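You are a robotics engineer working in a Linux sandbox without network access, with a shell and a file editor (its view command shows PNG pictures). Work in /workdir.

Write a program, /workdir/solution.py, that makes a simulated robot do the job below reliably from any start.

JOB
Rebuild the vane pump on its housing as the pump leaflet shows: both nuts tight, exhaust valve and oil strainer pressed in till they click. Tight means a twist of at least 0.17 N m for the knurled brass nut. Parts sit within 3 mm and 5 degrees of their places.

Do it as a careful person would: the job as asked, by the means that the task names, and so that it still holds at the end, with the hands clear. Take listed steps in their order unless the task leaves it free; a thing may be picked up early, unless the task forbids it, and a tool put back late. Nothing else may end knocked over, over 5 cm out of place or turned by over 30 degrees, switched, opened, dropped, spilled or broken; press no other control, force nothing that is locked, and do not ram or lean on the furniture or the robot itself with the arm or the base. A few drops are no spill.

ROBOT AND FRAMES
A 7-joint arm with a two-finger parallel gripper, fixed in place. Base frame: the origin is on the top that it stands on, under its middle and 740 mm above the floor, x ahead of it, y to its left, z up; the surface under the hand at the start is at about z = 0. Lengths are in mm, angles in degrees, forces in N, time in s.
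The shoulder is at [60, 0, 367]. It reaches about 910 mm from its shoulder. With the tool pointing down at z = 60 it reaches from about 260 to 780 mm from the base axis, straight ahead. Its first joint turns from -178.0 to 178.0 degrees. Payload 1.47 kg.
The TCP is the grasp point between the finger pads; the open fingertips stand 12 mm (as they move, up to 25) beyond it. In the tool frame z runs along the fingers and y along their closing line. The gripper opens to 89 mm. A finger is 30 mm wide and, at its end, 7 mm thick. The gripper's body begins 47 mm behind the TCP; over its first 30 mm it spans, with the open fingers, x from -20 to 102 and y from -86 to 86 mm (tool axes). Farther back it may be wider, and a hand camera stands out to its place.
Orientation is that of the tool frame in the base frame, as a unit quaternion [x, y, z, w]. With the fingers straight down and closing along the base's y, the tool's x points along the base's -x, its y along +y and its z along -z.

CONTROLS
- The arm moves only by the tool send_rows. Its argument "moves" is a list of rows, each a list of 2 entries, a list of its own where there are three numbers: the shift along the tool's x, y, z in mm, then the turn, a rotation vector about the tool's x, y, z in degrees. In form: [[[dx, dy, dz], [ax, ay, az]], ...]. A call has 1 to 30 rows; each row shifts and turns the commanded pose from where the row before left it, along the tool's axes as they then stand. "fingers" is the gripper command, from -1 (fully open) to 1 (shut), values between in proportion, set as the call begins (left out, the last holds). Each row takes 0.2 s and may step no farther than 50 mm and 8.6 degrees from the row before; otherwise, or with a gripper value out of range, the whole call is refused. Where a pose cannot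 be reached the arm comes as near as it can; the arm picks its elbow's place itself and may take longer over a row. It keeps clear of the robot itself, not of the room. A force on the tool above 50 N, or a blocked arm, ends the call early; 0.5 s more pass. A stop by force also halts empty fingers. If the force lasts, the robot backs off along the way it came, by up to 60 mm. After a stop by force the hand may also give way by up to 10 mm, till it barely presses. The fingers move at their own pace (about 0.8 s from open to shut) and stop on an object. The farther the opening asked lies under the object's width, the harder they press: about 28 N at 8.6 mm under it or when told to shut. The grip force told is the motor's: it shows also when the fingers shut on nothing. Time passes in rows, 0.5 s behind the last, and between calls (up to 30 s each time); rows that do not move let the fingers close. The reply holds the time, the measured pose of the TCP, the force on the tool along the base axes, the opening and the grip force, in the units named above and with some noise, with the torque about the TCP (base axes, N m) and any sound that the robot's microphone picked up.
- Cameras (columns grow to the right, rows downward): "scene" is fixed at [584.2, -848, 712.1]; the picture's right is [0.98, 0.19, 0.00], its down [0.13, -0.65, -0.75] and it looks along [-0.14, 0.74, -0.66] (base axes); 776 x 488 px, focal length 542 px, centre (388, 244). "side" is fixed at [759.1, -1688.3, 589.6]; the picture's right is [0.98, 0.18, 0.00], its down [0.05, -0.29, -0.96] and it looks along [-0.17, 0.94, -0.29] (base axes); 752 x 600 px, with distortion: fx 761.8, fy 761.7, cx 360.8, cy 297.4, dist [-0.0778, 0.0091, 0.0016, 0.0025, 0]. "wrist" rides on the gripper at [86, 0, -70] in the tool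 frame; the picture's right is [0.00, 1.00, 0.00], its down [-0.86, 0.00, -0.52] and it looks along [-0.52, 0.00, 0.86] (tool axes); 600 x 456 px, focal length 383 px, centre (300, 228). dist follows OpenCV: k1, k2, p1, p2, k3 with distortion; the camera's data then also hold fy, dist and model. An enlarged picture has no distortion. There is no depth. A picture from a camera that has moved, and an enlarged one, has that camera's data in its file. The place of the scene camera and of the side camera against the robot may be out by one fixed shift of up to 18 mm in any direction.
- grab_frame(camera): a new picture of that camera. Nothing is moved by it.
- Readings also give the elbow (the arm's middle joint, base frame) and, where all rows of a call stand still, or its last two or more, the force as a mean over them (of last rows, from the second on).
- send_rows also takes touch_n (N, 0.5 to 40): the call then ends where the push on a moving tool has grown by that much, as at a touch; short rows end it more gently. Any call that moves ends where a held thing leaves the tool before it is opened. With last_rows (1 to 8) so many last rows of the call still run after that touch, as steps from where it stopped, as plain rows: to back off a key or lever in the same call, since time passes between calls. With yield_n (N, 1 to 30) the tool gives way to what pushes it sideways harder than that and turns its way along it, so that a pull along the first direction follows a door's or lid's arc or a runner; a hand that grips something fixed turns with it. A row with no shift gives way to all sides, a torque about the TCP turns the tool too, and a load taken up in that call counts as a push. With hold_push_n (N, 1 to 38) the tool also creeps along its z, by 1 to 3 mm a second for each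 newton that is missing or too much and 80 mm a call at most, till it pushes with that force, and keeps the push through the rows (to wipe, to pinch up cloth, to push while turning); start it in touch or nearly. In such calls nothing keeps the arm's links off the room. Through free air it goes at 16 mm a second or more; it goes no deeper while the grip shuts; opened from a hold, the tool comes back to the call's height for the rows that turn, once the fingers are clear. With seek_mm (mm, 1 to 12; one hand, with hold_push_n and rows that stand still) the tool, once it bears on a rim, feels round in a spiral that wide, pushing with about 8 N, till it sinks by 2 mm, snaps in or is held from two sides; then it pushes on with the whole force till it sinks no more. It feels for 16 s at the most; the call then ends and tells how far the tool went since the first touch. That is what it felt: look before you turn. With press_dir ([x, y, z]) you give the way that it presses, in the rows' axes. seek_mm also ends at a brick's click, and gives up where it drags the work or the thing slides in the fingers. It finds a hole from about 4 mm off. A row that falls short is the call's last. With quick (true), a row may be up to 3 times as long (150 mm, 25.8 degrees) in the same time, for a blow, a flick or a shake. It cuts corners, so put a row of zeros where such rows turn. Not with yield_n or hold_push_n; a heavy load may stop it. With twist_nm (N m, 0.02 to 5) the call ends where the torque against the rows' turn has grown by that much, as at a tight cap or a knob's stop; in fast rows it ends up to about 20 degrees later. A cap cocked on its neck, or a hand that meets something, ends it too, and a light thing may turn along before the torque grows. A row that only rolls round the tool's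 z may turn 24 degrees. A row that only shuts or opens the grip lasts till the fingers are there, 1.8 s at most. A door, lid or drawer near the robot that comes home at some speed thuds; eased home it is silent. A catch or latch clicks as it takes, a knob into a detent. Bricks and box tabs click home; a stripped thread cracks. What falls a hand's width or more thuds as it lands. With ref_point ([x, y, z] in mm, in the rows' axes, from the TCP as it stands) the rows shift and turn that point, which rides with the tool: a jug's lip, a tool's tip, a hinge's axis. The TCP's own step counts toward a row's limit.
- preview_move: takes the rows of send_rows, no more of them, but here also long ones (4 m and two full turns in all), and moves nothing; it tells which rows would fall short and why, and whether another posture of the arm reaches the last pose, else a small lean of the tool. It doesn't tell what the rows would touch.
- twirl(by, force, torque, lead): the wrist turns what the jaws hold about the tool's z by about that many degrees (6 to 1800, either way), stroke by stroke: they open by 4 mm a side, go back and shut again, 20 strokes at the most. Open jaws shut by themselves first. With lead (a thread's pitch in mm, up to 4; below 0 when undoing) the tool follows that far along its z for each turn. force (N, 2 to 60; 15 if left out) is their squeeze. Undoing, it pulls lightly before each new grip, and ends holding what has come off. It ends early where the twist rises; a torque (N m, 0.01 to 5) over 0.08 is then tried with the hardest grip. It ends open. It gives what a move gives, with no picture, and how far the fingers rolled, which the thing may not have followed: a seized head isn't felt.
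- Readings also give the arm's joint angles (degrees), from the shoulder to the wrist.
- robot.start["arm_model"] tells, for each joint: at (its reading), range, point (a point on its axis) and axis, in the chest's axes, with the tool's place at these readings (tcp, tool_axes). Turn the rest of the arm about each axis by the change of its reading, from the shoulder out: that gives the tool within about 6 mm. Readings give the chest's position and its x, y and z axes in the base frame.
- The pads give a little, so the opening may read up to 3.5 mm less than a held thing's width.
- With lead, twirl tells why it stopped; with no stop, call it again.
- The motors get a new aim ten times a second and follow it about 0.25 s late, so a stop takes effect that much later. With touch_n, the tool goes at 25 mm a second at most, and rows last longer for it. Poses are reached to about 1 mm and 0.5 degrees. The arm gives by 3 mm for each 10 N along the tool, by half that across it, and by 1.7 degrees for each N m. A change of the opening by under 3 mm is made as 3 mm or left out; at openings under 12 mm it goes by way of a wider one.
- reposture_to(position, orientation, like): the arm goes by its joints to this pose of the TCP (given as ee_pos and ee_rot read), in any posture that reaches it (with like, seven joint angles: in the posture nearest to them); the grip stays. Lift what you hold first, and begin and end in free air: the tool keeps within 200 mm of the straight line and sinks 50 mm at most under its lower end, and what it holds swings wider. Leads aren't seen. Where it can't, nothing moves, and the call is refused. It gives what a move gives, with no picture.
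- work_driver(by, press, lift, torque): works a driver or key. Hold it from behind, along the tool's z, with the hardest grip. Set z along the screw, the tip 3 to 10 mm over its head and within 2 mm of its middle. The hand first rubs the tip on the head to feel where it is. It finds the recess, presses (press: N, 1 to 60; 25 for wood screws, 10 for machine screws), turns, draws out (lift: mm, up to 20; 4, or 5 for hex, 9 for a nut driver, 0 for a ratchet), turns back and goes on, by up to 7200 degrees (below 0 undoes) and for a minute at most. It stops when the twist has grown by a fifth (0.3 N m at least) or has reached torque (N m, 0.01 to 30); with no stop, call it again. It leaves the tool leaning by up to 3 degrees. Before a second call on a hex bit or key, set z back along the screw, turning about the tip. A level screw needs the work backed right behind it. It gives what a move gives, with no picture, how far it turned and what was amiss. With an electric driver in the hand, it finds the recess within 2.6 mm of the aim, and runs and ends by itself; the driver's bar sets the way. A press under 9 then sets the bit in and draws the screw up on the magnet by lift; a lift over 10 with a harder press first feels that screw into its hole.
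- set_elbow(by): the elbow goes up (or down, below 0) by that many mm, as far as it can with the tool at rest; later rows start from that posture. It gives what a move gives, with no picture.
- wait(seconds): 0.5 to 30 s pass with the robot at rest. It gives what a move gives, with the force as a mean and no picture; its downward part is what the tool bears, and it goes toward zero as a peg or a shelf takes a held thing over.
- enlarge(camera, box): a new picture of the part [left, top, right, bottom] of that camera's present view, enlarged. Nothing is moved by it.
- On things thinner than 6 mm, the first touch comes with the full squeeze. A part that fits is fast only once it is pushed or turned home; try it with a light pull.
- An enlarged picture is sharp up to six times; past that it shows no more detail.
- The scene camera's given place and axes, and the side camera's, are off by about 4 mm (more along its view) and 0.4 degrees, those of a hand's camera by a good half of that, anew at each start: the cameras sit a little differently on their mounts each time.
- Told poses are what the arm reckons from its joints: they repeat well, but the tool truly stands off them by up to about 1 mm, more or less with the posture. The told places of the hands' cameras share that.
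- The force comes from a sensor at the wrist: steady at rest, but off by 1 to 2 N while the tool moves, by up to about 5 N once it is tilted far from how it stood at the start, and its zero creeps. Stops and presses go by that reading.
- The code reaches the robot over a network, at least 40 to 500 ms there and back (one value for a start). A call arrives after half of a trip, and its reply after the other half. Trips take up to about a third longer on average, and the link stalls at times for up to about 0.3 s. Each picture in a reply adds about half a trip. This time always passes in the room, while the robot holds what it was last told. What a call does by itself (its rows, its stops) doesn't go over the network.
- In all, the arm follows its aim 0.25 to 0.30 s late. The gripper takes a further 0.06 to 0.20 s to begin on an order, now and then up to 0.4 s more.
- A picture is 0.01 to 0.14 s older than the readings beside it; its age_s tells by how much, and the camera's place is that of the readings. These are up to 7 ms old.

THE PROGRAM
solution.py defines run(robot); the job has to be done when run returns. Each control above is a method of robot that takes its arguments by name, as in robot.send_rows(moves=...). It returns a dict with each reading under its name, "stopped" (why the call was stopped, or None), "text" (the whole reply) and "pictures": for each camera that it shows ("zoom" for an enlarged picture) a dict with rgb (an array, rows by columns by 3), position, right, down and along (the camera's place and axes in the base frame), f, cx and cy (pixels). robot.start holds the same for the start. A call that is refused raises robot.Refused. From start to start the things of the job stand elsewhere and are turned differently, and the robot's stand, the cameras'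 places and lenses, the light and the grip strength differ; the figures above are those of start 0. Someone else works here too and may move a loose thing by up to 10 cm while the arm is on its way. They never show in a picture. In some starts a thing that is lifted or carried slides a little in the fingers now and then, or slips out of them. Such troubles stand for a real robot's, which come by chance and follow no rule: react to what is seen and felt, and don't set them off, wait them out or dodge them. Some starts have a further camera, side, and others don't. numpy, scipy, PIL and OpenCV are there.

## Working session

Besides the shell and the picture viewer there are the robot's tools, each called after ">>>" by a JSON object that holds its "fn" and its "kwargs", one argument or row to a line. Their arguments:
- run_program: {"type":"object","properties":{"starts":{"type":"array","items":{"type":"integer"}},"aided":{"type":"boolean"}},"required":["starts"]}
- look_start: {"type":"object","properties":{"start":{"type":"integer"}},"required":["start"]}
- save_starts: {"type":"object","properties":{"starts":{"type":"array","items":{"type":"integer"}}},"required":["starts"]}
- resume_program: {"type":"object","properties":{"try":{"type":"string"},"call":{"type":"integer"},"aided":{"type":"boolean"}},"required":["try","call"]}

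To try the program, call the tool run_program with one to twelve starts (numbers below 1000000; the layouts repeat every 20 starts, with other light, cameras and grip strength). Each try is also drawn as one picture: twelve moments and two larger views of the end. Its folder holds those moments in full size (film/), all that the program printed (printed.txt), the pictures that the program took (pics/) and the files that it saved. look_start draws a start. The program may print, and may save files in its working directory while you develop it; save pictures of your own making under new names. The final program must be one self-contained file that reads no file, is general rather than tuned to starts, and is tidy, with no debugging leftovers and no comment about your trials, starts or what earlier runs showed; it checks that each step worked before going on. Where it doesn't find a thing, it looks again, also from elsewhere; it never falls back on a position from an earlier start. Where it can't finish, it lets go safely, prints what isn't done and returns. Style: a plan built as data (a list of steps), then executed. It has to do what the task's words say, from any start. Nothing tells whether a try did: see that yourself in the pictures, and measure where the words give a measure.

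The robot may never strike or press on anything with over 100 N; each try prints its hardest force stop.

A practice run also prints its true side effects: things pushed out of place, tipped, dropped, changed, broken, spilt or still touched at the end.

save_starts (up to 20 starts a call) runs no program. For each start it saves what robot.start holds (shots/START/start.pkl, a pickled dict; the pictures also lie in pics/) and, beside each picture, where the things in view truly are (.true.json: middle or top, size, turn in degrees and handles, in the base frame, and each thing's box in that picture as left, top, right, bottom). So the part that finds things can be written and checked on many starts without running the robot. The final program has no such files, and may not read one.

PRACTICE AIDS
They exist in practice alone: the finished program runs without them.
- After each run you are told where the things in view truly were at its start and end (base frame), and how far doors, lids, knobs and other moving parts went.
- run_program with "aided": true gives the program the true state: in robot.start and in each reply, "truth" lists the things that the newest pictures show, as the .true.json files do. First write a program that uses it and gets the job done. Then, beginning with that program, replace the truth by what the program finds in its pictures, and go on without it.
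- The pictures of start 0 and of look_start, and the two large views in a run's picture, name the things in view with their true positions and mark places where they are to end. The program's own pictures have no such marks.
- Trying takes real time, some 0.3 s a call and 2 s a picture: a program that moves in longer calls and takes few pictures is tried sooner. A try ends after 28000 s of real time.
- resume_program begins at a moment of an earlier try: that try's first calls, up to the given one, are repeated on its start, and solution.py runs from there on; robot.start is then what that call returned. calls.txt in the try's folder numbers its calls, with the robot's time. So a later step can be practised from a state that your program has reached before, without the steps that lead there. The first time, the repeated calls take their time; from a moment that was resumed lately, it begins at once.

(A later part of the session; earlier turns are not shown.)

>>> {"fn": "run_program", "kwargs": {
  "starts": [40,42,43,46,47,50,51,52,53,55,57,58],
  "aided": false
}}

```text
start 40: the program ran to its end; ended at 1221 s after 506 calls; force stops 0; side effects: none; picture: runs/016_start40/film.png
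truly, at the start (base frame, mm): orange shaft seal middle [443.0, -197.0, 23.0], turned -50.0 degrees; tall slotted rotor middle [300.0, 172.0, 13.0], turned -122.0 degrees; tall stator ring middle [220.0, 25.0, 13.0], turned 148.0 degrees; tall brown vane middle [478.0, -148.0, 25.0], turned 40.0 degrees; tall brown vane middle [504.0, -179.0, 25.0], turned 40.0 degrees; short slotted rotor middle [330.0, 316.0, 8.0], turned 71.0 degrees; short stator ring middle [370.0, 63.0, 8.0], turned -129.0 degrees; short green vane middle [491.0, -58.0, 8.0], turned -149.0 degrees; short green vane middle [384.0, -281.0, 8.0], turned 27.0 degrees; flat middle plate middle [712.0, -230.0, 15.0], turned -19.0 degrees; black end cover middle [576.0, -99.0, 11.0], turned -44.0 degrees; small steel washer middle [488.0, -251.0, 21.0], turned -50.0 degrees; small steel washer middle [526.0, -297.0, 21.0], turned -50.0 degrees; knurled brass nut middle [297.0, -210.0, 8.0], turned -155.0 degrees; knurled brass nut middle [259.0, -119.0, 8.0], turned 91.0 degrees; red exhaust valve middle [587.0, -446.0, 9.0], turned -155.0 degrees
truly, at the end (base frame, mm): orange shaft seal middle [361.0, -78.0, 31.0], turned -34.0 degrees; tall slotted rotor middle [361.0, -77.0, 47.0], turned 135.0 degrees; tall stator ring middle [363.0, -75.0, 47.0], turned -45.0 degrees; tall brown vane middle [346.0, -62.0, 47.0], turned -46.0 degrees; tall brown vane middle [375.0, -92.0, 47.0], turned -45.0 degrees; short slotted rotor middle [361.0, -78.0, 74.0], turned -45.0 degrees; short stator ring middle [363.0, -74.0, 74.0], turned -45.0 degrees; short green vane middle [346.0, -64.0, 74.0], turned 135.0 degrees; short green vane middle [374.0, -92.0, 74.0], turned -45.0 degrees; flat middle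 plate middle [363.0, -75.0, 63.0], turned -45.0 degrees; black end cover middle [363.0, -75.0, 93.0], turned -45.0 degrees; small steel washer middle [315.0, -52.0, 91.0], turned -43.0 degrees; small steel washer middle [386.0, -123.0, 91.0], turned -37.0 degrees; knurled brass nut middle [386.0, -123.0, 99.0], turned -132.0 degrees; knurled brass nut middle [315.0, -52.0, 99.0], turned 85.0 degrees; red exhaust valve middle [362.0, -46.0, 95.0], turned 100.0 degrees
The pump is rebuilt.

start 42: the program ran to its end; ended at 1642 s after 643 calls; force stops 0; side effects: none; picture: runs/016_start42/film.png
truly, at the start (base frame, mm): orange shaft seal middle [570.0, 192.0, 23.0], turned -3.0 degrees; tall slotted rotor middle [323.0, 130.0, 13.0], turned 101.0 degrees; tall stator ring middle [258.0, 229.0, 13.0], turned -12.0 degrees; tall brown vane middle [558.0, 251.0, 25.0], turned 87.0 degrees; tall brown vane middle [598.0, 249.0, 25.0], turned 87.0 degrees; short slotted rotor middle [63.0, 382.0, 8.0], turned -87.0 degrees; short stator ring middle [235.0, 346.0, 8.0], turned 10.0 degrees; short green vane middle [837.0, 198.0, 8.0], turned 145.0 degrees; short green vane middle [480.0, 146.0, 8.0], turned -135.0 degrees; flat middle plate middle [720.0, 406.0, 15.0], turned -5.0 degrees; black end cover middle [572.0, 368.0, 11.0], turned 12.0 degrees; small steel washer middle [640.0, 189.0, 21.0], turned -3.0 degrees; small steel washer middle [700.0, 186.0, 21.0], turned -3.0 degrees; knurled brass nut middle [132.0, 245.0, 8.0], turned 172.0 degrees; knurled brass nut middle [123.0, 383.0, 8.0], turned 96.0 degrees; red exhaust valve middle [438.0, 71.0, 8.0], turned -98.0 degrees
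truly, at the end (base frame, mm): orange shaft seal middle [410.0, 250.0, 31.0], turned 14.0 degrees; tall slotted rotor middle [410.0, 250.0, 47.0], turned 179.0 degrees; tall stator ring middle [410.0, 254.0, 47.0], turned 0.0 degrees; tall brown vane middle [390.0, 250.0, 47.0], turned -1.0 degrees; tall brown vane middle [431.0, 250.0, 47.0], turned -1.0 degrees; short slotted rotor middle [410.0, 250.0, 74.0], turned -180.0 degrees; short stator ring middle [410.0, 254.0, 74.0], turned 0.0 degrees; short green vane middle [431.0, 251.0, 74.0], turned 180.0 degrees; short green vane middle [390.0, 251.0, 74.0], turned 180.0 degrees; flat middle plate middle [410.0, 253.0, 63.0], turned 0.0 degrees; black end cover middle [410.0, 254.0, 93.0], turned 0.0 degrees; small steel washer middle [360.0, 236.0, 91.0], turned 26.0 degrees; small steel washer middle [461.0, 236.0, 91.0], turned 7.0 degrees; knurled brass nut middle [460.0, 236.0, 99.0], turned -28.0 degrees; knurled brass nut middle [360.0, 236.0, 99.0], turned 50.0 degrees; red exhaust valve middle [390.0, 274.0, 96.0], turned 1.0 degrees
Trying again: there is no clear way for the arm.
Trying again: the tall ring is not where it was seen.
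Trying again: the brown vane lies otherwise than it seemed.
Trying again: there is no clear way for the arm.
The pump is rebuilt.

start 43: the program ran to its end; ended at 1618 s after 662 calls; force stops 0; side effects: none; picture: runs/016_start43/film.png
truly, at the start (base frame, mm): orange shaft seal middle [489.0, -235.0, 23.0], turned -61.0 degrees; tall slotted rotor middle [181.0, 72.0, 13.0], turned 110.0 degrees; tall stator ring middle [267.0, -111.0, 13.0], turned -160.0 degrees; tall brown vane middle [532.0, -193.0, 25.0], turned 29.0 degrees; tall brown vane middle [552.0, -228.0, 25.0], turned 29.0 degrees; short slotted rotor middle [328.0, 274.0, 8.0], turned -40.0 degrees; short stator ring middle [390.0, 142.0, 8.0], turned -58.0 degrees; short green vane middle [360.0, -193.0, 8.0], turned -22.0 degrees; short green vane middle [530.0, 31.0, 8.0], turned -6.0 degrees; flat middle plate middle [731.0, -202.0, 15.0], turned -33.0 degrees; black end cover middle [627.0, -92.0, 11.0], turned -34.0 degrees; small steel washer middle [523.0, -296.0, 21.0], turned -61.0 degrees; small steel washer middle [553.0, -348.0, 21.0], turned -61.0 degrees; knurled brass nut middle [376.0, 24.0, 8.0], turned -48.0 degrees; knurled brass nut middle [475.0, 73.0, 8.0], turned -31.0 degrees; red exhaust valve middle [341.0, -3.0, 9.0], turned 103.0 degrees
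truly, at the end (base frame, mm): orange shaft seal middle [432.0, -78.0, 31.0], turned -46.0 degrees; tall slotted rotor middle [431.0, -78.0, 47.0], turned 134.0 degrees; tall stator ring middle [435.0, -75.0, 47.0], turned -45.0 degrees; tall brown vane middle [447.0, -93.0, 47.0], turned 133.0 degrees; tall brown vane middle [418.0, -63.0, 47.0], turned -47.0 degrees; short slotted rotor middle [432.0, -78.0, 74.0], turned -45.0 degrees; short stator ring middle [434.0, -75.0, 74.0], turned -45.0 degrees; short green vane middle [446.0, -92.0, 74.0], turned -45.0 degrees; short green vane middle [417.0, -64.0, 74.0], turned -45.0 degrees; flat middle plate middle [434.0, -76.0, 63.0], turned -45.0 degrees; black end cover middle [434.0, -75.0, 93.0], turned -45.0 degrees; small steel washer middle [457.0, -123.0, 91.0], turned -32.0 degrees; small steel washer middle [386.0, -52.0, 91.0], turned -14.0 degrees; knurled brass nut middle [457.0, -123.0, 99.0], turned -140.0 degrees; knurled brass nut middle [386.0, -52.0, 99.0], turned -82.0 degrees; red exhaust valve middle [434.0, -46.0, 95.0], turned 66.0 degrees
Trying again: the arm stopped short (stopped in row 8: the held thing left the tool; the commanded pose is now the measured one).
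Trying again: the fingers met something beside the brown vane.
Trying again: the fingers met something beside the brown vane.
Trying again: the fingers met something beside the brown vane.
Trying again: the fingers met something beside the brown vane.
Trying again: the brown vane has left the fingers.
Trying again: the arm stopped short (stopped in row 8: the held thing left the tool; the commanded pose is now the measured one).
The pump is rebuilt.

start 46: the program ran to its end; ended at 940 s after 399 calls; force stops 0; side effects: none; picture: runs/016_start46/film.png
truly, at the start (base frame, mm): orange shaft seal middle [442.0, 197.0, 23.0], turned 0.0 degrees; tall slotted rotor middle [58.0, 336.0, 13.0], turned -6.0 degrees; tall stator ring middle [183.0, 155.0, 13.0], turned -104.0 degrees; tall brown vane middle [428.0, 255.0, 25.0], turned 90.0 degrees; tall brown vane middle [468.0, 255.0, 25.0], turned 90.0 degrees; short slotted rotor middle [52.0, 253.0, 8.0], turned 134.0 degrees; short stator ring middle [173.0, 336.0, 8.0], turned 91.0 degrees; short green vane middle [315.0, 366.0, 8.0], turned -112.0 degrees; short green vane middle [336.0, 120.0, 8.0], turned 158.0 degrees; flat middle plate middle [636.0, 441.0, 15.0], turned -8.0 degrees; black end cover middle [482.0, 344.0, 11.0], turned 4.0 degrees; small steel washer middle [512.0, 197.0, 21.0], turned 0.0 degrees; small steel washer middle [572.0, 196.0, 21.0], turned 0.0 degrees; knurled brass nut middle [399.0, 100.0, 8.0], turned -58.0 degrees; knurled brass nut middle [383.0, 364.0, 8.0], turned 38.0 degrees; red exhaust valve middle [579.0, 130.0, 8.0], turned -73.0 degrees
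truly, at the end (base frame, mm): orange shaft seal middle [311.0, 250.0, 31.0], turned 15.0 degrees; tall slotted rotor middle [310.0, 250.0, 47.0], turned 0.0 degrees; tall stator ring middle [310.0, 254.0, 47.0], turned 0.0 degrees; tall brown vane middle [289.0, 250.0, 47.0], turned 0.0 degrees; tall brown vane middle [331.0, 250.0, 47.0], turned -179.0 degrees; short slotted rotor middle [80.0, 190.0, 8.0], turned 136.0 degrees; short stator ring middle [173.0, 336.0, 8.0], turned 91.0 degrees; short green vane middle [315.0, 366.0, 8.0], turned -112.0 degrees; short green vane middle [336.0, 120.0, 8.0], turned 158.0 degrees; flat middle plate middle [311.0, 253.0, 63.0], turned 0.0 degrees; black end cover middle [482.0, 344.0, 11.0], turned 4.0 degrees; small steel washer middle [512.0, 197.0, 21.0], turned 0.0 degrees; small steel washer middle [572.0, 196.0, 21.0], turned 0.0 degrees; knurled brass nut middle [399.0, 100.0, 8.0], turned -58.0 degrees; knurled brass nut middle [383.0, 364.0, 8.0], turned 38.0 degrees; red exhaust valve middle [579.0, 130.0, 8.0], turned -73.0 degrees
Trying again: there is no place to look from.
Trying again: the arm stopped short (stopped in row 6: the held thing left the tool; the commanded pose is now the measured one).
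Trying again: the fingers did not close on the short rotor as they should.
Trying again: the hand cannot get at the short rotor.
Trying again: the hand cannot get at the short rotor.
Trying again: the hand cannot get at the short rotor.
Trying again: the hand cannot get at the short rotor.
Trying again: the hand cannot get at the short rotor.
Trying again: the hand cannot get at the short rotor.
Trying again: the hand cannot get at the short rotor.
Trying again: the hand cannot get at the short rotor.
Trying again: the hand cannot get at the short rotor.
Trying again: the hand cannot get at the short rotor.
Trying again: the hand cannot get at the short rotor.
Giving up: the short rotor could not be fitted.
Not done: short rotor, short ring, green vane, green vane, end cover, washer, washer, knurled nut, knurled nut, oil strainer, exhaust valve.

start 47: the program ran to its end; ended at 1270 s after 542 calls; force stops 0; side effects: none; picture: runs/016_start47/film.png
truly, at the start (base frame, mm): orange shaft seal middle [141.0, -580.0, 23.0], turned -103.0 degrees; tall slotted rotor middle [45.0, -272.0, 13.0], turned 51.0 degrees; tall stator ring middle [240.0, -233.0, 13.0], turned 178.0 degrees; tall brown vane middle [201.0, -578.0, 25.0], turned -13.0 degrees; tall brown vane middle [191.0, -617.0, 25.0], turned -13.0 degrees; short slotted rotor middle [312.0, -111.0, 8.0], turned -83.0 degrees; short stator ring middle [468.0, -103.0, 8.0], turned -105.0 degrees; short green vane middle [321.0, -321.0, 8.0], turned 143.0 degrees; short green vane middle [334.0, -636.0, 8.0], turned 32.0 degrees; flat middle plate middle [320.0, -759.0, 15.0], turned -76.0 degrees; black end cover middle [308.0, -512.0, 11.0], turned 81.0 degrees; small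 steel washer middle [125.0, -648.0, 21.0], turned -103.0 degrees; small steel washer middle [111.0, -706.0, 21.0], turned -103.0 degrees; knurled brass nut middle [102.0, -364.0, 8.0], turned -121.0 degrees; knurled brass nut middle [84.0, -422.0, 8.0], turned -110.0 degrees; red exhaust valve middle [468.0, -697.0, 8.0], turned -110.0 degrees
truly, at the end (base frame, mm): orange shaft seal middle [200.0, -411.0, 31.0], turned -103.0 degrees; tall slotted rotor middle [200.0, -411.0, 47.0], turned 90.0 degrees; tall stator ring middle [204.0, -410.0, 47.0], turned -90.0 degrees; tall brown vane middle [200.0, -430.0, 47.0], turned -90.0 degrees; tall brown vane middle [200.0, -389.0, 47.0], turned -89.0 degrees; short slotted rotor middle [200.0, -410.0, 74.0], turned -90.0 degrees; short stator ring middle [204.0, -409.0, 74.0], turned -90.0 degrees; short green vane middle [200.0, -430.0, 74.0], turned 89.0 degrees; short green vane middle [201.0, -390.0, 74.0], turned 90.0 degrees; flat middle plate middle [204.0, -411.0, 63.0], turned -90.0 degrees; black end cover middle [204.0, -411.0, 93.0], turned -90.0 degrees; small steel washer middle [186.0, -460.0, 91.0], turned -101.0 degrees; small steel washer middle [186.0, -361.0, 91.0], turned -101.0 degrees; knurled brass nut middle [186.0, -360.0, 99.0], turned -68.0 degrees; knurled brass nut middle [186.0, -460.0, 99.0], turned -77.0 degrees; red exhaust valve middle [468.0, -697.0, 8.0], turned -110.0 degrees
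Trying again: the fingers met something beside the middle plate.
Trying again: the hand cannot get at the exhaust valve.
Trying again: the hand cannot get at the exhaust valve.
Trying again: the hand cannot get at the exhaust valve.
Trying again: the hand cannot get at the exhaust valve.
Trying again: the hand cannot get at the exhaust valve.
Trying again: the hand cannot get at the exhaust valve.
Trying again: the hand cannot get at the exhaust valve.
Trying again: the hand cannot get at the exhaust valve.
Trying again: the hand cannot get at the exhaust valve.
Trying again: the hand cannot get at the exhaust valve.
Trying again: the hand cannot get at the exhaust valve.
Trying again: the hand cannot get at the exhaust valve.
Giving up: the exhaust valve could not be fitted.
Not done: exhaust valve.

start 50: the program ran to its end; ended at 1471 s after 572 calls; force stops 0; side effects: none; picture: runs/016_start50/film.png
truly, at the start (base frame, mm): orange shaft seal middle [490.0, -222.0, 23.0], turned -46.0 degrees; tall slotted rotor middle [299.0, 16.0, 13.0], turned 12.0 degrees; tall stator ring middle [329.0, -252.0, 13.0], turned 9.0 degrees; tall brown vane middle [521.0, -171.0, 25.0], turned 44.0 degrees; tall brown vane middle [549.0, -200.0, 25.0], turned 44.0 degrees; short slotted rotor middle [287.0, 259.0, 8.0], turned 56.0 degrees; short stator ring middle [363.0, 126.0, 8.0], turned -40.0 degrees; short green vane middle [450.0, 81.0, 8.0], turned 34.0 degrees; short green vane middle [743.0, -342.0, 8.0], turned 135.0 degrees; flat middle plate middle [765.0, -259.0, 15.0], turned -29.0 degrees; black end cover middle [637.0, -116.0, 11.0], turned -44.0 degrees; small steel washer middle [538.0, -273.0, 21.0], turned -46.0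 degrees; small steel washer middle [580.0, -316.0, 21.0], turned -46.0 degrees; knurled brass nut middle [525.0, -28.0, 8.0], turned 70.0 degrees; knurled brass nut middle [401.0, -166.0, 8.0], turned 51.0 degrees; red exhaust valve middle [470.0, -430.0, 8.0], turned -90.0 degrees
truly, at the end (base frame, mm): orange shaft seal middle [432.0, -78.0, 31.0], turned -30.0 degrees; tall slotted rotor middle [431.0, -78.0, 47.0], turned -45.0 degrees; tall stator ring middle [434.0, -75.0, 47.0], turned -45.0 degrees; tall brown vane middle [445.0, -92.0, 47.0], turned -44.0 degrees; tall brown vane middle [416.0, -63.0, 47.0], turned -45.0 degrees; short slotted rotor middle [432.0, -78.0, 74.0], turned -45.0 degrees; short stator ring middle [434.0, -75.0, 74.0], turned -45.0 degrees; short green vane middle [447.0, -92.0, 74.0], turned -45.0 degrees; short green vane middle [418.0, -64.0, 74.0], turned -46.0 degrees; flat middle plate middle [433.0, -75.0, 63.0], turned -45.0 degrees; black end cover middle [433.0, -75.0, 93.0], turned -45.0 degrees; small steel washer middle [457.0, -123.0, 91.0], turned -45.0 degrees; small steel washer middle [386.0, -53.0, 91.0], turned -46.0 degrees; knurled brass nut middle [457.0, -123.0, 99.0], turned 43.0 degrees; knurled brass nut middle [386.0, -52.0, 99.0], turned 160.0 degrees; red exhaust valve middle [433.0, -46.0, 95.0], turned 65.0 degrees
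Trying again: the fingers did not close on the short rotor as they should.
Trying again: the arm stopped short (stopped in row 7: the held thing left the tool; the commanded pose is now the measured one).
The pump is rebuilt.

start 51: the program ran to its end; ended at 1712 s after 732 calls; force stops 0; side effects: none; picture: runs/016_start51/film.png
truly, at the start (base frame, mm): orange shaft seal middle [556.0, 197.0, 23.0], turned 0.0 degrees; tall slotted rotor middle [179.0, 161.0, 13.0], turned 16.0 degrees; tall stator ring middle [338.0, 106.0, 13.0], turned -94.0 degrees; tall brown vane middle [541.0, 255.0, 25.0], turned 90.0 degrees; tall brown vane middle [581.0, 255.0, 25.0], turned 90.0 degrees; short slotted rotor middle [72.0, 299.0, 8.0], turned 180.0 degrees; short stator ring middle [336.0, 363.0, 8.0], turned 36.0 degrees; short green vane middle [473.0, 102.0, 8.0], turned -53.0 degrees; short green vane middle [664.0, 123.0, 8.0], turned -87.0 degrees; flat middle plate middle [712.0, 390.0, 15.0], turned 15.0 degrees; black end cover middle [558.0, 377.0, 11.0], turned -3.0 degrees; small steel washer middle [626.0, 197.0, 21.0], turned 0.0 degrees; small steel washer middle [686.0, 198.0, 21.0], turned 0.0 degrees; knurled brass nut middle [180.0, 264.0, 8.0], turned 58.0 degrees; knurled brass nut middle [460.0, 371.0, 8.0], turned 75.0 degrees; red exhaust valve middle [517.0, 104.0, 9.0], turned 133.0 degrees
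truly, at the end (base frame, mm): orange shaft seal middle [411.0, 250.0, 31.0], turned 15.0 degrees; tall slotted rotor middle [410.0, 250.0, 47.0], turned 0.0 degrees; tall stator ring middle [410.0, 254.0, 47.0], turned 0.0 degrees; tall brown vane middle [430.0, 250.0, 47.0], turned 179.0 degrees; tall brown vane middle [389.0, 250.0, 47.0], turned 0.0 degrees; short slotted rotor middle [410.0, 250.0, 74.0], turned 180.0 degrees; short stator ring middle [410.0, 254.0, 74.0], turned 0.0 degrees; short green vane middle [390.0, 250.0, 74.0], turned 0.0 degrees; short green vane middle [430.0, 250.0, 74.0], turned -180.0 degrees; flat middle plate middle [410.0, 254.0, 63.0], turned 0.0 degrees; black end cover middle [411.0, 254.0, 93.0], turned 0.0 degrees; small steel washer middle [360.0, 236.0, 91.0], turned 15.0 degrees; small steel washer middle [460.0, 236.0, 91.0], turned 2.0 degrees; knurled brass nut middle [460.0, 236.0, 99.0], turned 9.0 degrees; knurled brass nut middle [360.0, 236.0, 99.0], turned 63.0 degrees; red exhaust valve middle [389.0, 274.0, 95.0], turned 54.0 degrees
Trying again: there is no clear way for the arm.
Trying again: the exhaust valve does not click.
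The pump is rebuilt.

start 52: the program ran to its end; ended at 614 s after 326 calls; force stops 0; side effects: none; picture: runs/016_start52/film.png
truly, at the start (base frame, mm): orange shaft seal middle [596.0, 16.0, 23.0], turned -14.0 degrees; tall slotted rotor middle [167.0, 124.0, 13.0], turned -7.0 degrees; tall stator ring middle [276.0, -48.0, 13.0], turned 37.0 degrees; tall brown vane middle [596.0, 76.0, 25.0], turned 76.0 degrees; tall brown vane middle [634.0, 66.0, 25.0], turned 76.0 degrees; short slotted rotor middle [165.0, 210.0, 8.0], turned 19.0 degrees; short stator ring middle [57.0, 280.0, 8.0], turned -101.0 degrees; short green vane middle [375.0, -28.0, 8.0], turned 92.0 degrees; short green vane middle [398.0, 2.0, 8.0], turned -160.0 degrees; flat middle plate middle [724.0, 196.0, 15.0], turned -8.0 degrees; black end cover middle [556.0, 228.0, 11.0], turned 2.0 degrees; small steel washer middle [664.0, -1.0, 21.0], turned -14.0 degrees; small steel washer middle [723.0, -15.0, 21.0], turned -14.0 degrees; knurled brass nut middle [234.0, 181.0, 8.0], turned 171.0 degrees; knurled brass nut middle [302.0, 173.0, 8.0], turned -46.0 degrees; red exhaust valve middle [516.0, 50.0, 9.0], turned 140.0 degrees
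truly, at the end (base frame, mm): orange shaft seal middle [461.0, -91.0, 3.0], turned 0.0 degrees; tall slotted rotor middle [167.0, 124.0, 13.0], turned -7.0 degrees; tall stator ring middle [276.0, -48.0, 13.0], turned 37.0 degrees; tall brown vane middle [596.0, 76.0, 25.0], turned 76.0 degrees; tall brown vane middle [634.0, 66.0, 25.0], turned 76.0 degrees; short slotted rotor middle [165.0, 210.0, 8.0], turned 19.0 degrees; short stator ring middle [57.0, 280.0, 8.0], turned -101.0 degrees; short green vane middle [375.0, -28.0, 8.0], turned 92.0 degrees; short green vane middle [398.0, 2.0, 8.0], turned -160.0 degrees; flat middle plate middle [724.0, 196.0, 15.0], turned -8.0 degrees; black end cover middle [556.0, 228.0, 11.0], turned 2.0 degrees; small steel washer middle [664.0, -1.0, 21.0], turned -14.0 degrees; small steel washer middle [723.0, -15.0, 21.0], turned -14.0 degrees; knurled brass nut middle [234.0, 181.0, 8.0], turned 171.0 degrees; knurled brass nut middle [302.0, 173.0, 8.0], turned -46.0 degrees; red exhaust valve middle [516.0, 50.0, 9.0], turned 140.0 degrees
Trying again: the shaft seal does not go in.
Trying again: the fingers did not close on the shaft seal as they should.
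Trying again: the fingers did not close on the shaft seal as they should.
Trying again: the fingers did not close on the shaft seal as they should.
Trying again: the fingers did not close on the shaft seal as they should.
Trying again: the fingers did not close on the shaft seal as they should.
Trying again: the fingers did not close on the shaft seal as they should.
Trying again: the fingers did not close on the shaft seal as they should.
Trying again: the fingers did not close on the shaft seal as they should.
Trying again: the fingers did not close on the shaft seal as they should.
Trying again: the fingers did not close on the shaft seal as they should.
Trying again: the fingers did not close on the shaft seal as they should.
Giving up: the shaft seal could not be fitted.
Not done: shaft seal, tall rotor, tall ring, brown vane, brown vane, middle plate, short rotor, short ring, green vane, green vane, end cover, washer, washer, knurled nut, knurled nut, oil strainer, exhaust valve.

start 53: the program ran to its end; ended at 487 s after 309 calls; force stops 0; side effects: none; picture: runs/016_start53/film.png
truly, at the start (base frame, mm): orange shaft seal middle [415.0, -326.0, 23.0], turned -37.0 degrees; tall slotted rotor middle [263.0, 142.0, 13.0], turned -64.0 degrees; tall stator ring middle [237.0, -73.0, 13.0], turned 46.0 degrees; tall brown vane middle [437.0, -270.0, 25.0], turned 53.0 degrees; tall brown vane middle [469.0, -294.0, 25.0], turned 53.0 degrees; short slotted rotor middle [320.0, 243.0, 8.0], turned 20.0 degrees; short stator ring middle [404.0, 42.0, 8.0], turned -37.0 degrees; short green vane middle [489.0, -140.0, 8.0], turned 47.0 degrees; short green vane middle [719.0, -371.0, 8.0], turned -159.0 degrees; flat middle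 plate middle [695.0, -264.0, 15.0], turned -38.0 degrees; black end cover middle [598.0, -162.0, 11.0], turned -46.0 degrees; small steel washer middle [471.0, -367.0, 21.0], turned -37.0 degrees; small steel washer middle [519.0, -403.0, 21.0], turned -37.0 degrees; knurled brass nut middle [280.0, -168.0, 8.0], turned -154.0 degrees; knurled brass nut middle [316.0, -213.0, 8.0], turned -34.0 degrees; red exhaust valve middle [483.0, -66.0, 8.0], turned 117.0 degrees
truly, at the end (base frame, mm): orange shaft seal middle [231.0, -260.0, 3.0], turned 15.0 degrees; tall slotted rotor middle [263.0, 142.0, 13.0], turned -64.0 degrees; tall stator ring middle [237.0, -73.0, 13.0], turned 46.0 degrees; tall brown vane middle [437.0, -270.0, 25.0], turned 53.0 degrees; tall brown vane middle [469.0, -294.0, 25.0], turned 53.0 degrees; short slotted rotor middle [320.0, 243.0, 8.0], turned 20.0 degrees; short stator ring middle [404.0, 42.0, 8.0], turned -37.0 degrees; short green vane middle [489.0, -140.0, 8.0], turned 47.0 degrees; short green vane middle [719.0, -371.0, 8.0], turned -159.0 degrees; flat middle plate middle [695.0, -264.0, 15.0], turned -38.0 degrees; black end cover middle [598.0, -162.0, 11.0], turned -46.0 degrees; small steel washer middle [471.0, -367.0, 21.0], turned -37.0 degrees; small steel washer middle [519.0, -403.0, 21.0], turned -37.0 degrees; knurled brass nut middle [280.0, -168.0, 8.0], turned -154.0 degrees; knurled brass nut middle [316.0, -213.0, 8.0], turned -34.0 degrees; red exhaust valve middle [483.0, -66.0, 8.0], turned 117.0 degrees
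Trying again: the shaft seal does not go in.
Trying again: the fingers did not close on the shaft seal as they should.
Trying again: the fingers did not close on the shaft seal as they should.
Trying again: the shaft seal is not where it was seen.
Trying again: the fingers did not close on the shaft seal as they should.
Trying again: the fingers did not close on the shaft seal as they should.
Trying again: the fingers did not close on the shaft seal as they should.
Trying again: the fingers did not close on the shaft seal as they should.
Trying again: the fingers did not close on the shaft seal as they should.
Trying again: the fingers did not close on the shaft seal as they should.
Trying again: the fingers did not close on the shaft seal as they should.
Trying again: the fingers did not close on the shaft seal as they should.
Giving up: the shaft seal could not be fitted.
Not done: shaft seal, tall rotor, tall ring, brown vane, brown vane, middle plate, short rotor, short ring, green vane, green vane, end cover, washer, washer, knurled nut, knurled nut, oil strainer, exhaust valve.

start 55: the program ran to its end; ended at 1754 s after 610 calls; force stops 0; side effects: none; picture: runs/016_start55/film.png
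truly, at the start (base frame, mm): orange shaft seal middle [509.0, -239.0, 23.0], turned -45.0 degrees; tall slotted rotor middle [299.0, -184.0, 13.0], turned -177.0 degrees; tall stator ring middle [227.0, -62.0, 13.0], turned -151.0 degrees; tall brown vane middle [540.0, -188.0, 25.0], turned 45.0 degrees; tall brown vane middle [568.0, -216.0, 25.0], turned 45.0 degrees; short slotted rotor middle [303.0, 273.0, 8.0], turned -32.0 degrees; short stator ring middle [363.0, 99.0, 8.0], turned 5.0 degrees; short green vane middle [723.0, -372.0, 8.0], turned -136.0 degrees; short green vane middle [530.0, 32.0, 8.0], turned -30.0 degrees; flat middle plate middle [782.0, -219.0, 15.0], turned -56.0 degrees; black end cover middle [602.0, -70.0, 11.0], turned 127.0 degrees; small steel washer middle [559.0, -289.0, 21.0], turned -45.0 degrees; small steel washer middle [601.0, -332.0, 21.0], turned -45.0 degrees; knurled brass nut middle [396.0, -235.0, 8.0], turned 108.0 degrees; knurled brass nut middle [470.0, 28.0, 8.0], turned 149.0 degrees; red exhaust valve middle [678.0, -175.0, 9.0], turned 177.0 degrees
truly, at the end (base frame, mm): orange shaft seal middle [432.0, -78.0, 31.0], turned -29.0 degrees; tall slotted rotor middle [431.0, -78.0, 47.0], turned 135.0 degrees; tall stator ring middle [434.0, -75.0, 47.0], turned -45.0 degrees; tall brown vane middle [446.0, -92.0, 47.0], turned -46.0 degrees; tall brown vane middle [417.0, -63.0, 47.0], turned -44.0 degrees; short slotted rotor middle [431.0, -78.0, 74.0], turned -45.0 degrees; short stator ring middle [434.0, -75.0, 74.0], turned -45.0 degrees; short green vane middle [446.0, -92.0, 74.0], turned 135.0 degrees; short green vane middle [417.0, -64.0, 74.0], turned -47.0 degrees; flat middle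 plate middle [434.0, -75.0, 63.0], turned -45.0 degrees; black end cover middle [434.0, -76.0, 93.0], turned -45.0 degrees; small steel washer middle [457.0, -123.0, 91.0], turned -36.0 degrees; small steel washer middle [386.0, -52.0, 91.0], turned -43.0 degrees; knurled brass nut middle [386.0, -52.0, 99.0], turned 103.0 degrees; knurled brass nut middle [457.0, -123.0, 99.0], turned 90.0 degrees; red exhaust valve middle [434.0, -46.0, 95.0], turned 155.0 degrees
Trying again: the exhaust valve has left the fingers.
Trying again: the exhaust valve has left the fingers.
The pump is rebuilt.

start 57: the program ran to its end; ended at 1219 s after 435 calls; force stops 0; side effects: none; picture: runs/016_start57/film.png
truly, at the start (base frame, mm): orange shaft seal middle [188.0, -555.0, 23.0], turned -90.0 degrees; tall slotted rotor middle [115.0, -402.0, 13.0], turned 39.0 degrees; tall stator ring middle [243.0, -266.0, 13.0], turned 4.0 degrees; tall brown vane middle [246.0, -540.0, 25.0], turned 0.0 degrees; tall brown vane middle [246.0, -580.0, 25.0], turned 0.0 degrees; short slotted rotor middle [375.0, -210.0, 8.0], turned 14.0 degrees; short stator ring middle [270.0, -134.0, 8.0], turned -107.0 degrees; short green vane middle [284.0, -453.0, 16.0], turned 60.0 degrees; short green vane middle [237.0, -498.0, 3.0], turned 10.0 degrees; flat middle plate middle [373.0, -723.0, 15.0], turned -85.0 degrees; black end cover middle [348.0, -581.0, 11.0], turned -89.0 degrees; small steel washer middle [188.0, -625.0, 21.0], turned -90.0 degrees; small steel washer middle [187.0, -685.0, 21.0], turned -90.0 degrees; knurled brass nut middle [112.0, -504.0, 8.0], turned -101.0 degrees; knurled brass nut middle [400.0, -375.0, 8.0], turned -115.0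 degrees; red exhaust valve middle [392.0, -472.0, 9.0], turned -103.0 degrees
truly, at the end (base frame, mm): orange shaft seal middle [250.0, -411.0, 31.0], turned -64.0 degrees; tall slotted rotor middle [251.0, -410.0, 47.0], turned 90.0 degrees; tall stator ring middle [254.0, -410.0, 47.0], turned -90.0 degrees; tall brown vane middle [251.0, -389.0, 47.0], turned -90.0 degrees; tall brown vane middle [251.0, -431.0, 47.0], turned -89.0 degrees; short slotted rotor middle [250.0, -410.0, 74.0], turned -90.0 degrees; short stator ring middle [255.0, -410.0, 74.0], turned -90.0 degrees; short green vane middle [284.0, -453.0, 16.0], turned 60.0 degrees; flat middle plate middle [254.0, -410.0, 63.0], turned -90.0 degrees; black end cover middle [348.0, -581.0, 11.0], turned -89.0 degrees; small steel washer middle [188.0, -625.0, 21.0], turned -90.0 degrees; small steel washer middle [187.0, -685.0, 21.0], turned -90.0 degrees; knurled brass nut middle [112.0, -504.0, 8.0], turned -101.0 degrees; knurled brass nut middle [400.0, -375.0, 8.0], turned -115.0 degrees; red exhaust valve middle [392.0, -472.0, 9.0], turned -103.0 degrees; white oil strainer middle [68.0, -706.0, 9.0], turned 24.0 degrees
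Trying again: the hand cannot get at the green vane.
Trying again: the hand cannot get at the green vane.
Trying again: the hand cannot get at the green vane.
Trying again: the hand cannot get at the green vane.
Trying again: the hand cannot get at the green vane.
Trying again: the hand cannot get at the green vane.
Trying again: the hand cannot get at the green vane.
Trying again: the hand cannot get at the green vane.
Trying again: the hand cannot get at the green vane.
Trying again: the hand cannot get at the green vane.
Trying again: the hand cannot get at the green vane.
Trying again: the hand cannot get at the green vane.
Trying again: the hand cannot get at the green vane.
Trying again: the hand cannot get at the green vane.
Trying again: the hand cannot get at the green vane.
Giving up: the green vane could not be fitted.
Not done: green vane, end cover, washer, washer, knurled nut, knurled nut, oil strainer, exhaust valve.

start 58: the program ran to its end; ended at 1559 s after 614 calls; force stops 1, the hardest at 50 N; side effects: none; picture: runs/016_start58/film.png
truly, at the start (base frame, mm): orange shaft seal middle [429.0, -230.0, 23.0], turned -47.0 degrees; tall slotted rotor middle [194.0, -193.0, 13.0], turned 112.0 degrees; tall stator ring middle [233.0, -6.0, 13.0], turned 141.0 degrees; tall brown vane middle [462.0, -179.0, 25.0], turned 43.0 degrees; tall brown vane middle [489.0, -208.0, 25.0], turned 43.0 degrees; short slotted rotor middle [351.0, 268.0, 8.0], turned -83.0 degrees; short stator ring middle [313.0, 103.0, 8.0], turned -128.0 degrees; short green vane middle [361.0, -268.0, 8.0], turned -107.0 degrees; short green vane middle [255.0, -163.0, 8.0], turned 171.0 degrees; flat middle plate middle [715.0, -205.0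, 15.0], turned -45.0 degrees; black end cover middle [541.0, -94.0, 11.0], turned -52.0 degrees; small steel washer middle [477.0, -281.0, 21.0], turned -47.0 degrees; small steel washer middle [518.0, -325.0, 21.0], turned -47.0 degrees; knurled brass nut middle [232.0, -130.0, 8.0], turned 54.0 degrees; knurled brass nut middle [406.0, 25.0, 8.0], turned -106.0 degrees; red exhaust valve middle [334.0, -211.0, 8.0], turned 111.0 degrees
truly, at the end (base frame, mm): orange shaft seal middle [361.0, -78.0, 31.0], turned -30.0 degrees; tall slotted rotor middle [360.0, -77.0, 47.0], turned 135.0 degrees; tall stator ring middle [363.0, -75.0, 47.0], turned -45.0 degrees; tall brown vane middle [375.0, -92.0, 47.0], turned -45.0 degrees; tall brown vane middle [346.0, -63.0, 47.0], turned -45.0 degrees; short slotted rotor middle [361.0, -77.0, 74.0], turned 135.0 degrees; short stator ring middle [364.0, -75.0, 74.0], turned -45.0 degrees; short green vane middle [347.0, -64.0, 74.0], turned -45.0 degrees; short green vane middle [376.0, -153.0, 11.0], turned 62.0 degrees; flat middle plate middle [363.0, -75.0, 63.0], turned -45.0 degrees; black end cover middle [541.0, -94.0, 11.0], turned -52.0 degrees; small steel washer middle [477.0, -281.0, 21.0], turned -47.0 degrees; small steel washer middle [518.0, -325.0, 21.0], turned -47.0 degrees; knurled brass nut middle [232.0, -130.0, 8.0], turned 54.0 degrees; knurled brass nut middle [406.0, 25.0, 8.0], turned -106.0 degrees; red exhaust valve middle [334.0, -211.0, 8.0], turned 111.0 degrees
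Trying again: there is no clear way for the arm.
Trying again: there is no clear way for the arm.
Trying again: the brown vane lies otherwise than it seemed.
Trying again: the green vane has left the fingers.
Trying again: the green vane has left the fingers.
Trying again: there is no clear way for the arm.
Trying again: the fingers did not close on the green vane as they should.
Trying again: the hand cannot get at the green vane.
Trying again: the hand cannot get at the green vane.
Trying again: the hand cannot get at the green vane.
Trying again: the hand cannot get at the green vane.
Trying again: the hand cannot get at the green vane.
Trying again: the hand cannot get at the green vane.
Trying again: the hand cannot get at the green vane.
Trying again: the hand cannot get at the green vane.
Trying again: the hand cannot get at the green vane.
Trying again: the hand cannot get at the green vane.
Trying again: the hand cannot get at the green vane.
Giving up: the green vane could not be fitted.
Not done: green vane, end cover, washer, washer, knurled nut, knurled nut, oil strainer, exhaust valve.
```

```bash
cd /workdir; cat dev/show.sh dev/rc.sh; for s in 52 53; do echo == $s; grep -n -A42 '===== shaft seal' runs/016_start$s/log.txt | cut -c1-200; grep housing runs/016_start$s/log.txt; done
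```

```text
#!/bin/bash
# dev/show.sh RUN FROM-pattern [lines] : compact log
sed -n "/${2:-.}/,\$p" /workdir/runs/$1/log.txt | sed -E 's/array\(//g; s/np.float64//g; s/([0-9]\.[0-9]{2})[0-9]+/\1/g; s/ +/ /g; s/; the commanded pose.*//' | grep -v -e 'hardest at 50 N$' -e '\] straighten' -e '\] ->' | cut -c1-${W:-170} | head -${3:-100}
#!/bin/bash
# dev/rc.sh RUN from to : compact calls
sed -n "$2,$3p" /workdir/runs/$1/rcalls.txt | sed -E "s/'press_dir': \[[^]]*\],? ?//; s/send_rows //; s/'//g; s/([0-9]\.[0-9]{2})[0-9]+/\1/g; s/, /,/g; s/stops so far: [0-9]+,the hardest at [0-9]+ N//; s/-0\.0\b/0/g; s/\.0\b//g" | cut -c1-${W:-230}
== 52
69:[62 158s] ===== shaft seal
70-[62 158s] fetch False
71-[65 172s] grasp shaft seal 24.9 [ 0.    0.   17.09] pick 0.0 0.0 place 0.0 14.99
72-[66 172s] hover [596.51  16.04  22.86] [-1.34  0.6   0.01] 0.98
73-[69 179s] gripped 24.0 24.2 [0.4 0.4 0.5] err [0.48 0.46 0.18]
74-[73 185s] held [ 0.03  0.05 -0.05] [ 0.   -0.01  0.  ] 0.95
75-[73 185s] pump [0.13 0.31 0.  ] 0.02 0.88
76-[75 191s]   lower [ 0.11  0.1  46.08] [0.1 0.  0.3] True
77-[76 192s]     worm [-0.1  0.   0. ] [ 0.02  0.   -1.  ] [-0.6 -0.3  3.2]
78-[77 194s]     worm [0. 0. 0.] [-0.11 -0.07 -1.76] [-1.7 -0.6  5.8]
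79-[78 195s]     worm [0.2 0.1 0. ] [-0.48 -0.2  -2.  ] [-1.6 -0.5  5.8]
80-[79 196s]     worm [0.1 0.1 0. ] [-0.84 -0.31 -2.24] [ 0.4 -0.8  4.3]
81-[80 198s]     worm [0.2 0.1 0. ] [-0.75 -0.48 -2.78] [-0.8 -0.9  7.2]
82-[81 199s]     worm [0.2 0.1 0. ] [-0.92 -0.68 -2.74] [-0.8 -0.9  7.1]
83-[82 200s]     worm [0.2 0.1 0. ] [-1.1  -0.88 -2.72] [-0.7 -0.9  7. ]
84-[83 201s]     worm [0.1 0.1 0. ] [-1.25 -1.08 -2.72] [0.2 0.4 6.2]
85-[83 201s]   remedy worm 56.58 [0.2 0.4 6.2]
86-[85 203s] held [ 0.15  0.02 -0.2 ] [ 0.   -0.02  0.  ] 0.98
87-[85 203s]   remedy measure_hold 56.62 [-0.1  0.2 -0.3]
88-[87 206s]     worm [0.1 0.  0. ] [-0.11  0.   -1.  ] [-1.2 -0.4  2.5]
89-[88 207s]     worm [0.3 0.  0. ] [-0.37 -0.09 -1.9 ] [-2.4 -0.9  5.4]
90-[89 208s]     worm [ 0.4  0.  -0.1] [-0.9  -0.29 -2.22] [-1.2  0.4  4.3]
91-[90 210s]     worm [ 0.4  0.  -0.1] [-1.17 -0.2  -2.76] [-0.9 -1.   6.7]
92-[91 211s]     worm [ 0.4  0.1 -0.1] [-1.36 -0.42 -2.82] [-1.  -0.9  6.7]
93-[92 212s]     worm [ 0.4  0.1 -0.1] [-1.58 -0.62 -2.88] [-0.8 -0.7  6.4]
94-[93 214s]     worm [ 0.4  0.1 -0.1] [-1.76 -0.77 -3.  ] [0.4 0.4 5.5]
95-[94 215s]     worm [ 0.4  0.  -0.1] [-1.67 -0.68 -3.3 ] [0.3 0.2 5.6]
96-[94 215s]   remedy worm 56.72 [0.3 0.2 5.6]
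97-[96 221s]   > send_rows the tool went since the first touch: [0.2, -1.2, -0.1] | stopped in row 3: it sank and bears again, or is held from two sides; the commanded pose is now the measured one
98-[96 221s]   remedy seek 56.52 [0.  0.6 0.4]
99-[98 224s]     worm [0. 0. 0.] [ 0.04  0.   -1.  ] [-1.  -0.6  2.5]
100-[99 225s]     worm [ 0.1  0.  -0.1] [-0.18 -0.13 -1.9 ] [-1.8 -0.9  5.5]
101-[100 227s]     worm [ 0.2  0.  -0.1] [-0.57 -0.33 -2.2 ] [-0.9  0.4  4.3]
102-[101 228s]     worm [ 0.2 -0.1  0. ] [-0.77 -0.24 -2.74] [-0.4 -0.9  6.8]
103-[102 229s]     worm [0.2 0.  0. ] [-0.86 -0.44 -2.78] [-0.5 -1.1  6.6]
104-[103 230s]     worm [ 0.2  0.  -0.1] [-0.97 -0.68 -2.86] [-0.3 -0.9  6.7]
105-[104 232s]     worm [ 0.2  0.  -0.1] [-1.03 -0.88 -2.92] [-0.6  1.4  6.2]
106-[105 233s]     worm [ 0.2 -0.1 -0.1] [-1.17 -0.57 -3.08] [-0.4 -1.   6.8]
107-[105 233s]   remedy worm 56.42 [-0.4 -1.   6.8]
108-[107 240s]   > send_rows the tool went since the first touch: [-0.6, 1.2, 0.0] | stopped in row 3: it sank and bears again, or is held from two sides; the commanded pose is now the measured one
109-[107 240s]   remedy seek 56.42 [1.2 0.7 0. ]
110-[109 242s] held [ 0.03  0.01 -0.08] [ 0. -0.  0.] 0.96
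111-[109 242s]   remedy measure_hold 56.5 [0.2 0.2 0.2]
[17 32s] housing [-0.86 -1.3  -3.04 -0.05  0.06  0.18] [410.73 100.     0.  ] [ 0.    0.   -0.01] [0.97 0.79 0.95 0.94 0.89]
== 53
66:[49 103s] ===== shaft seal
67-[49 103s] fetch False
68-[52 116s] grasp shaft seal 24.9 [ 0.    0.   17.09] pick 0.0 -45.0 place 0.0 -15.1
69-[53 116s] hover [ 414.88 -324.37   22.86] [ 0.67 -0.9   0.01] 1.0
70-[56 121s] gripped 24.4 25.2 [-0.5  0.1  0. ] err [-0.17 -0.67  0.17]
71-[60 127s] held [-0.26 -0.03 -0.09] [-0. -0. -0.] 0.89
72-[60 127s] pump [-0.16 -0.34  0.03] -0.01 0.89
73-[62 132s]   lower [ 0.2  -0.3  45.88] [0. 0. 0.] True
74-[63 133s]     worm [ 0.  -0.1  0. ] [ 0.  0. -1.] [-1.1 -0.1  2.8]
75-[64 134s]     worm [ 0.1 -0.1 -0.1] [-0.24 -0.02 -1.84] [-2.   0.3  5.5]
76-[65 135s]     worm [ 0.  -0.1  0. ] [-0.68  0.04 -2.14] [-0.4  0.6  4.6]
77-[66 136s]     worm [ 0.  -0.1  0. ] [-0.77  0.18 -2.62] [-0.2  0.3  4.4]
78-[67 137s]     worm [ 0.  -0.1  0. ] [-0.81  0.24 -3.14] [-1.4 -1.3  6.9]
79-[68 138s]     worm [ 0.1 -0.1 -0.1] [-1.12 -0.04 -3.16] [-1.3  0.9  7.3]
80-[69 139s]     worm [ 0.1 -0.1 -0.1] [-1.41  0.15 -3.1 ] [-1.4  0.7  7. ]
81-[70 140s]     worm [ 0.1 -0.1  0. ] [-1.72  0.31 -3.1 ] [ 0.6 -0.9  5.9]
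82-[70 140s]   remedy worm 56.38 [ 0.6 -0.9  5.9]
83-[72 141s] held [ 0.12 -0.01 -0.19] [-0.   -0.02 -0.  ] 0.97
84-[72 141s]   remedy measure_hold 56.21 [-0.1 -0.2 -0.1]
85-[74 144s]     worm [0. 0. 0.] [ 0.09 -0.04 -1.  ] [-1.   0.   2.9]
86-[75 145s]     worm [0. 0. 0.] [-0.13 -0.04 -1.82] [-0.9  0.   2.7]
87-[76 146s]     worm [ 0.   0.  -0.2] [-0.33 -0.04 -2.68] [-0.1  0.5  4. ]
88-[77 147s]     worm [ 0.3 -0.1 -0.9] [-0.35  0.07 -3.28] [0.1 0.1 4.2]
89-[78 148s]     worm [ 0.3 -0.1 -0.9] [-0.33  0.09 -3.84] [0.2 0.3 4.3]
90-[79 148s]     worm [ 0.3  0.  -0.9] [-0.29  0.15 -4.38] [-1.3 -1.4  6.7]
91-[80 150s]     worm [ 0.3 -0.1 -0.9] [-0.57 -0.15 -4.44] [-1.1  0.8  7.2]
92-[81 150s]     worm [ 0.3 -0.1 -0.9] [-0.81  0.02 -4.4 ] [-1.3  0.8  7. ]
93-[81 150s]   remedy worm 54.41 [-1.3  0.8  7. ]
94-[83 169s]   > send_rows the tool went since the first touch: [0.2, 0.8, -0.7]
95-[83 169s]   remedy seek 51.62 [3.4 0.7 2.3]
96-[85 171s]     worm [-0.2  0.   0. ] [ 0.53 -0.07 -1.  ] [3.1 0.2 0.6]
97-[86 172s]     worm [-0.2  0.   0. ] [ 1.21 -0.02 -2.  ] [0.5 0.5 4.2]
98-[87 173s]     worm [-0.2  0.   0. ] [ 1.32  0.09 -2.56] [0.7 0.3 4.2]
99-[88 174s]     worm [-0.2  0.   0. ] [ 1.47  0.15 -3.12] [-0.6  0.7  7.5]
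100-[89 175s]     worm [-0.2  0.   0. ] [ 1.34  0.31 -3.02] [-0.6  1.   7.2]
101-[90 176s]     worm [-0.2  0.   0. ] [ 1.21  0.53 -2.98] [-0.4  0.9  7.3]
102-[91 177s]     worm [-0.2  0.   0. ] [ 1.12  0.73 -2.92] [-0.6  0.7  7. ]
103-[92 178s]     worm [-0.2  0.   0. ] [ 0.99  0.88 -2.92] [-0.4 -1.   7.2]
104-[92 178s]   remedy worm 51.62 [-0.4 -1.   7.2]
105-[94 184s]   > send_rows the tool went since the first touch: [-0.1, 0.5, -0.3] | stopped in row 3: it sank and bears again, or is held from two sides; the commanded pose is now the measured one
106-[94 184s]   remedy seek 51.32 [ 0.7 -0.7  0.3]
107-[96 185s] held [ 0.08  0.01 -0.11] [-0.   -0.02 -0.  ] 0.97
108-[96 185s]   remedy measure_hold 51.43 [ 0.2 -0.3  0.1]
[17 25s] housing [ 2.19 -0.34 -0.73 -0.13 -0.01 -0.1 ] [ 396.29 -111.77    0.  ] [  0.    0.  -45.1] [0.92 0.71 0.85 0.92 0.9 ]
```

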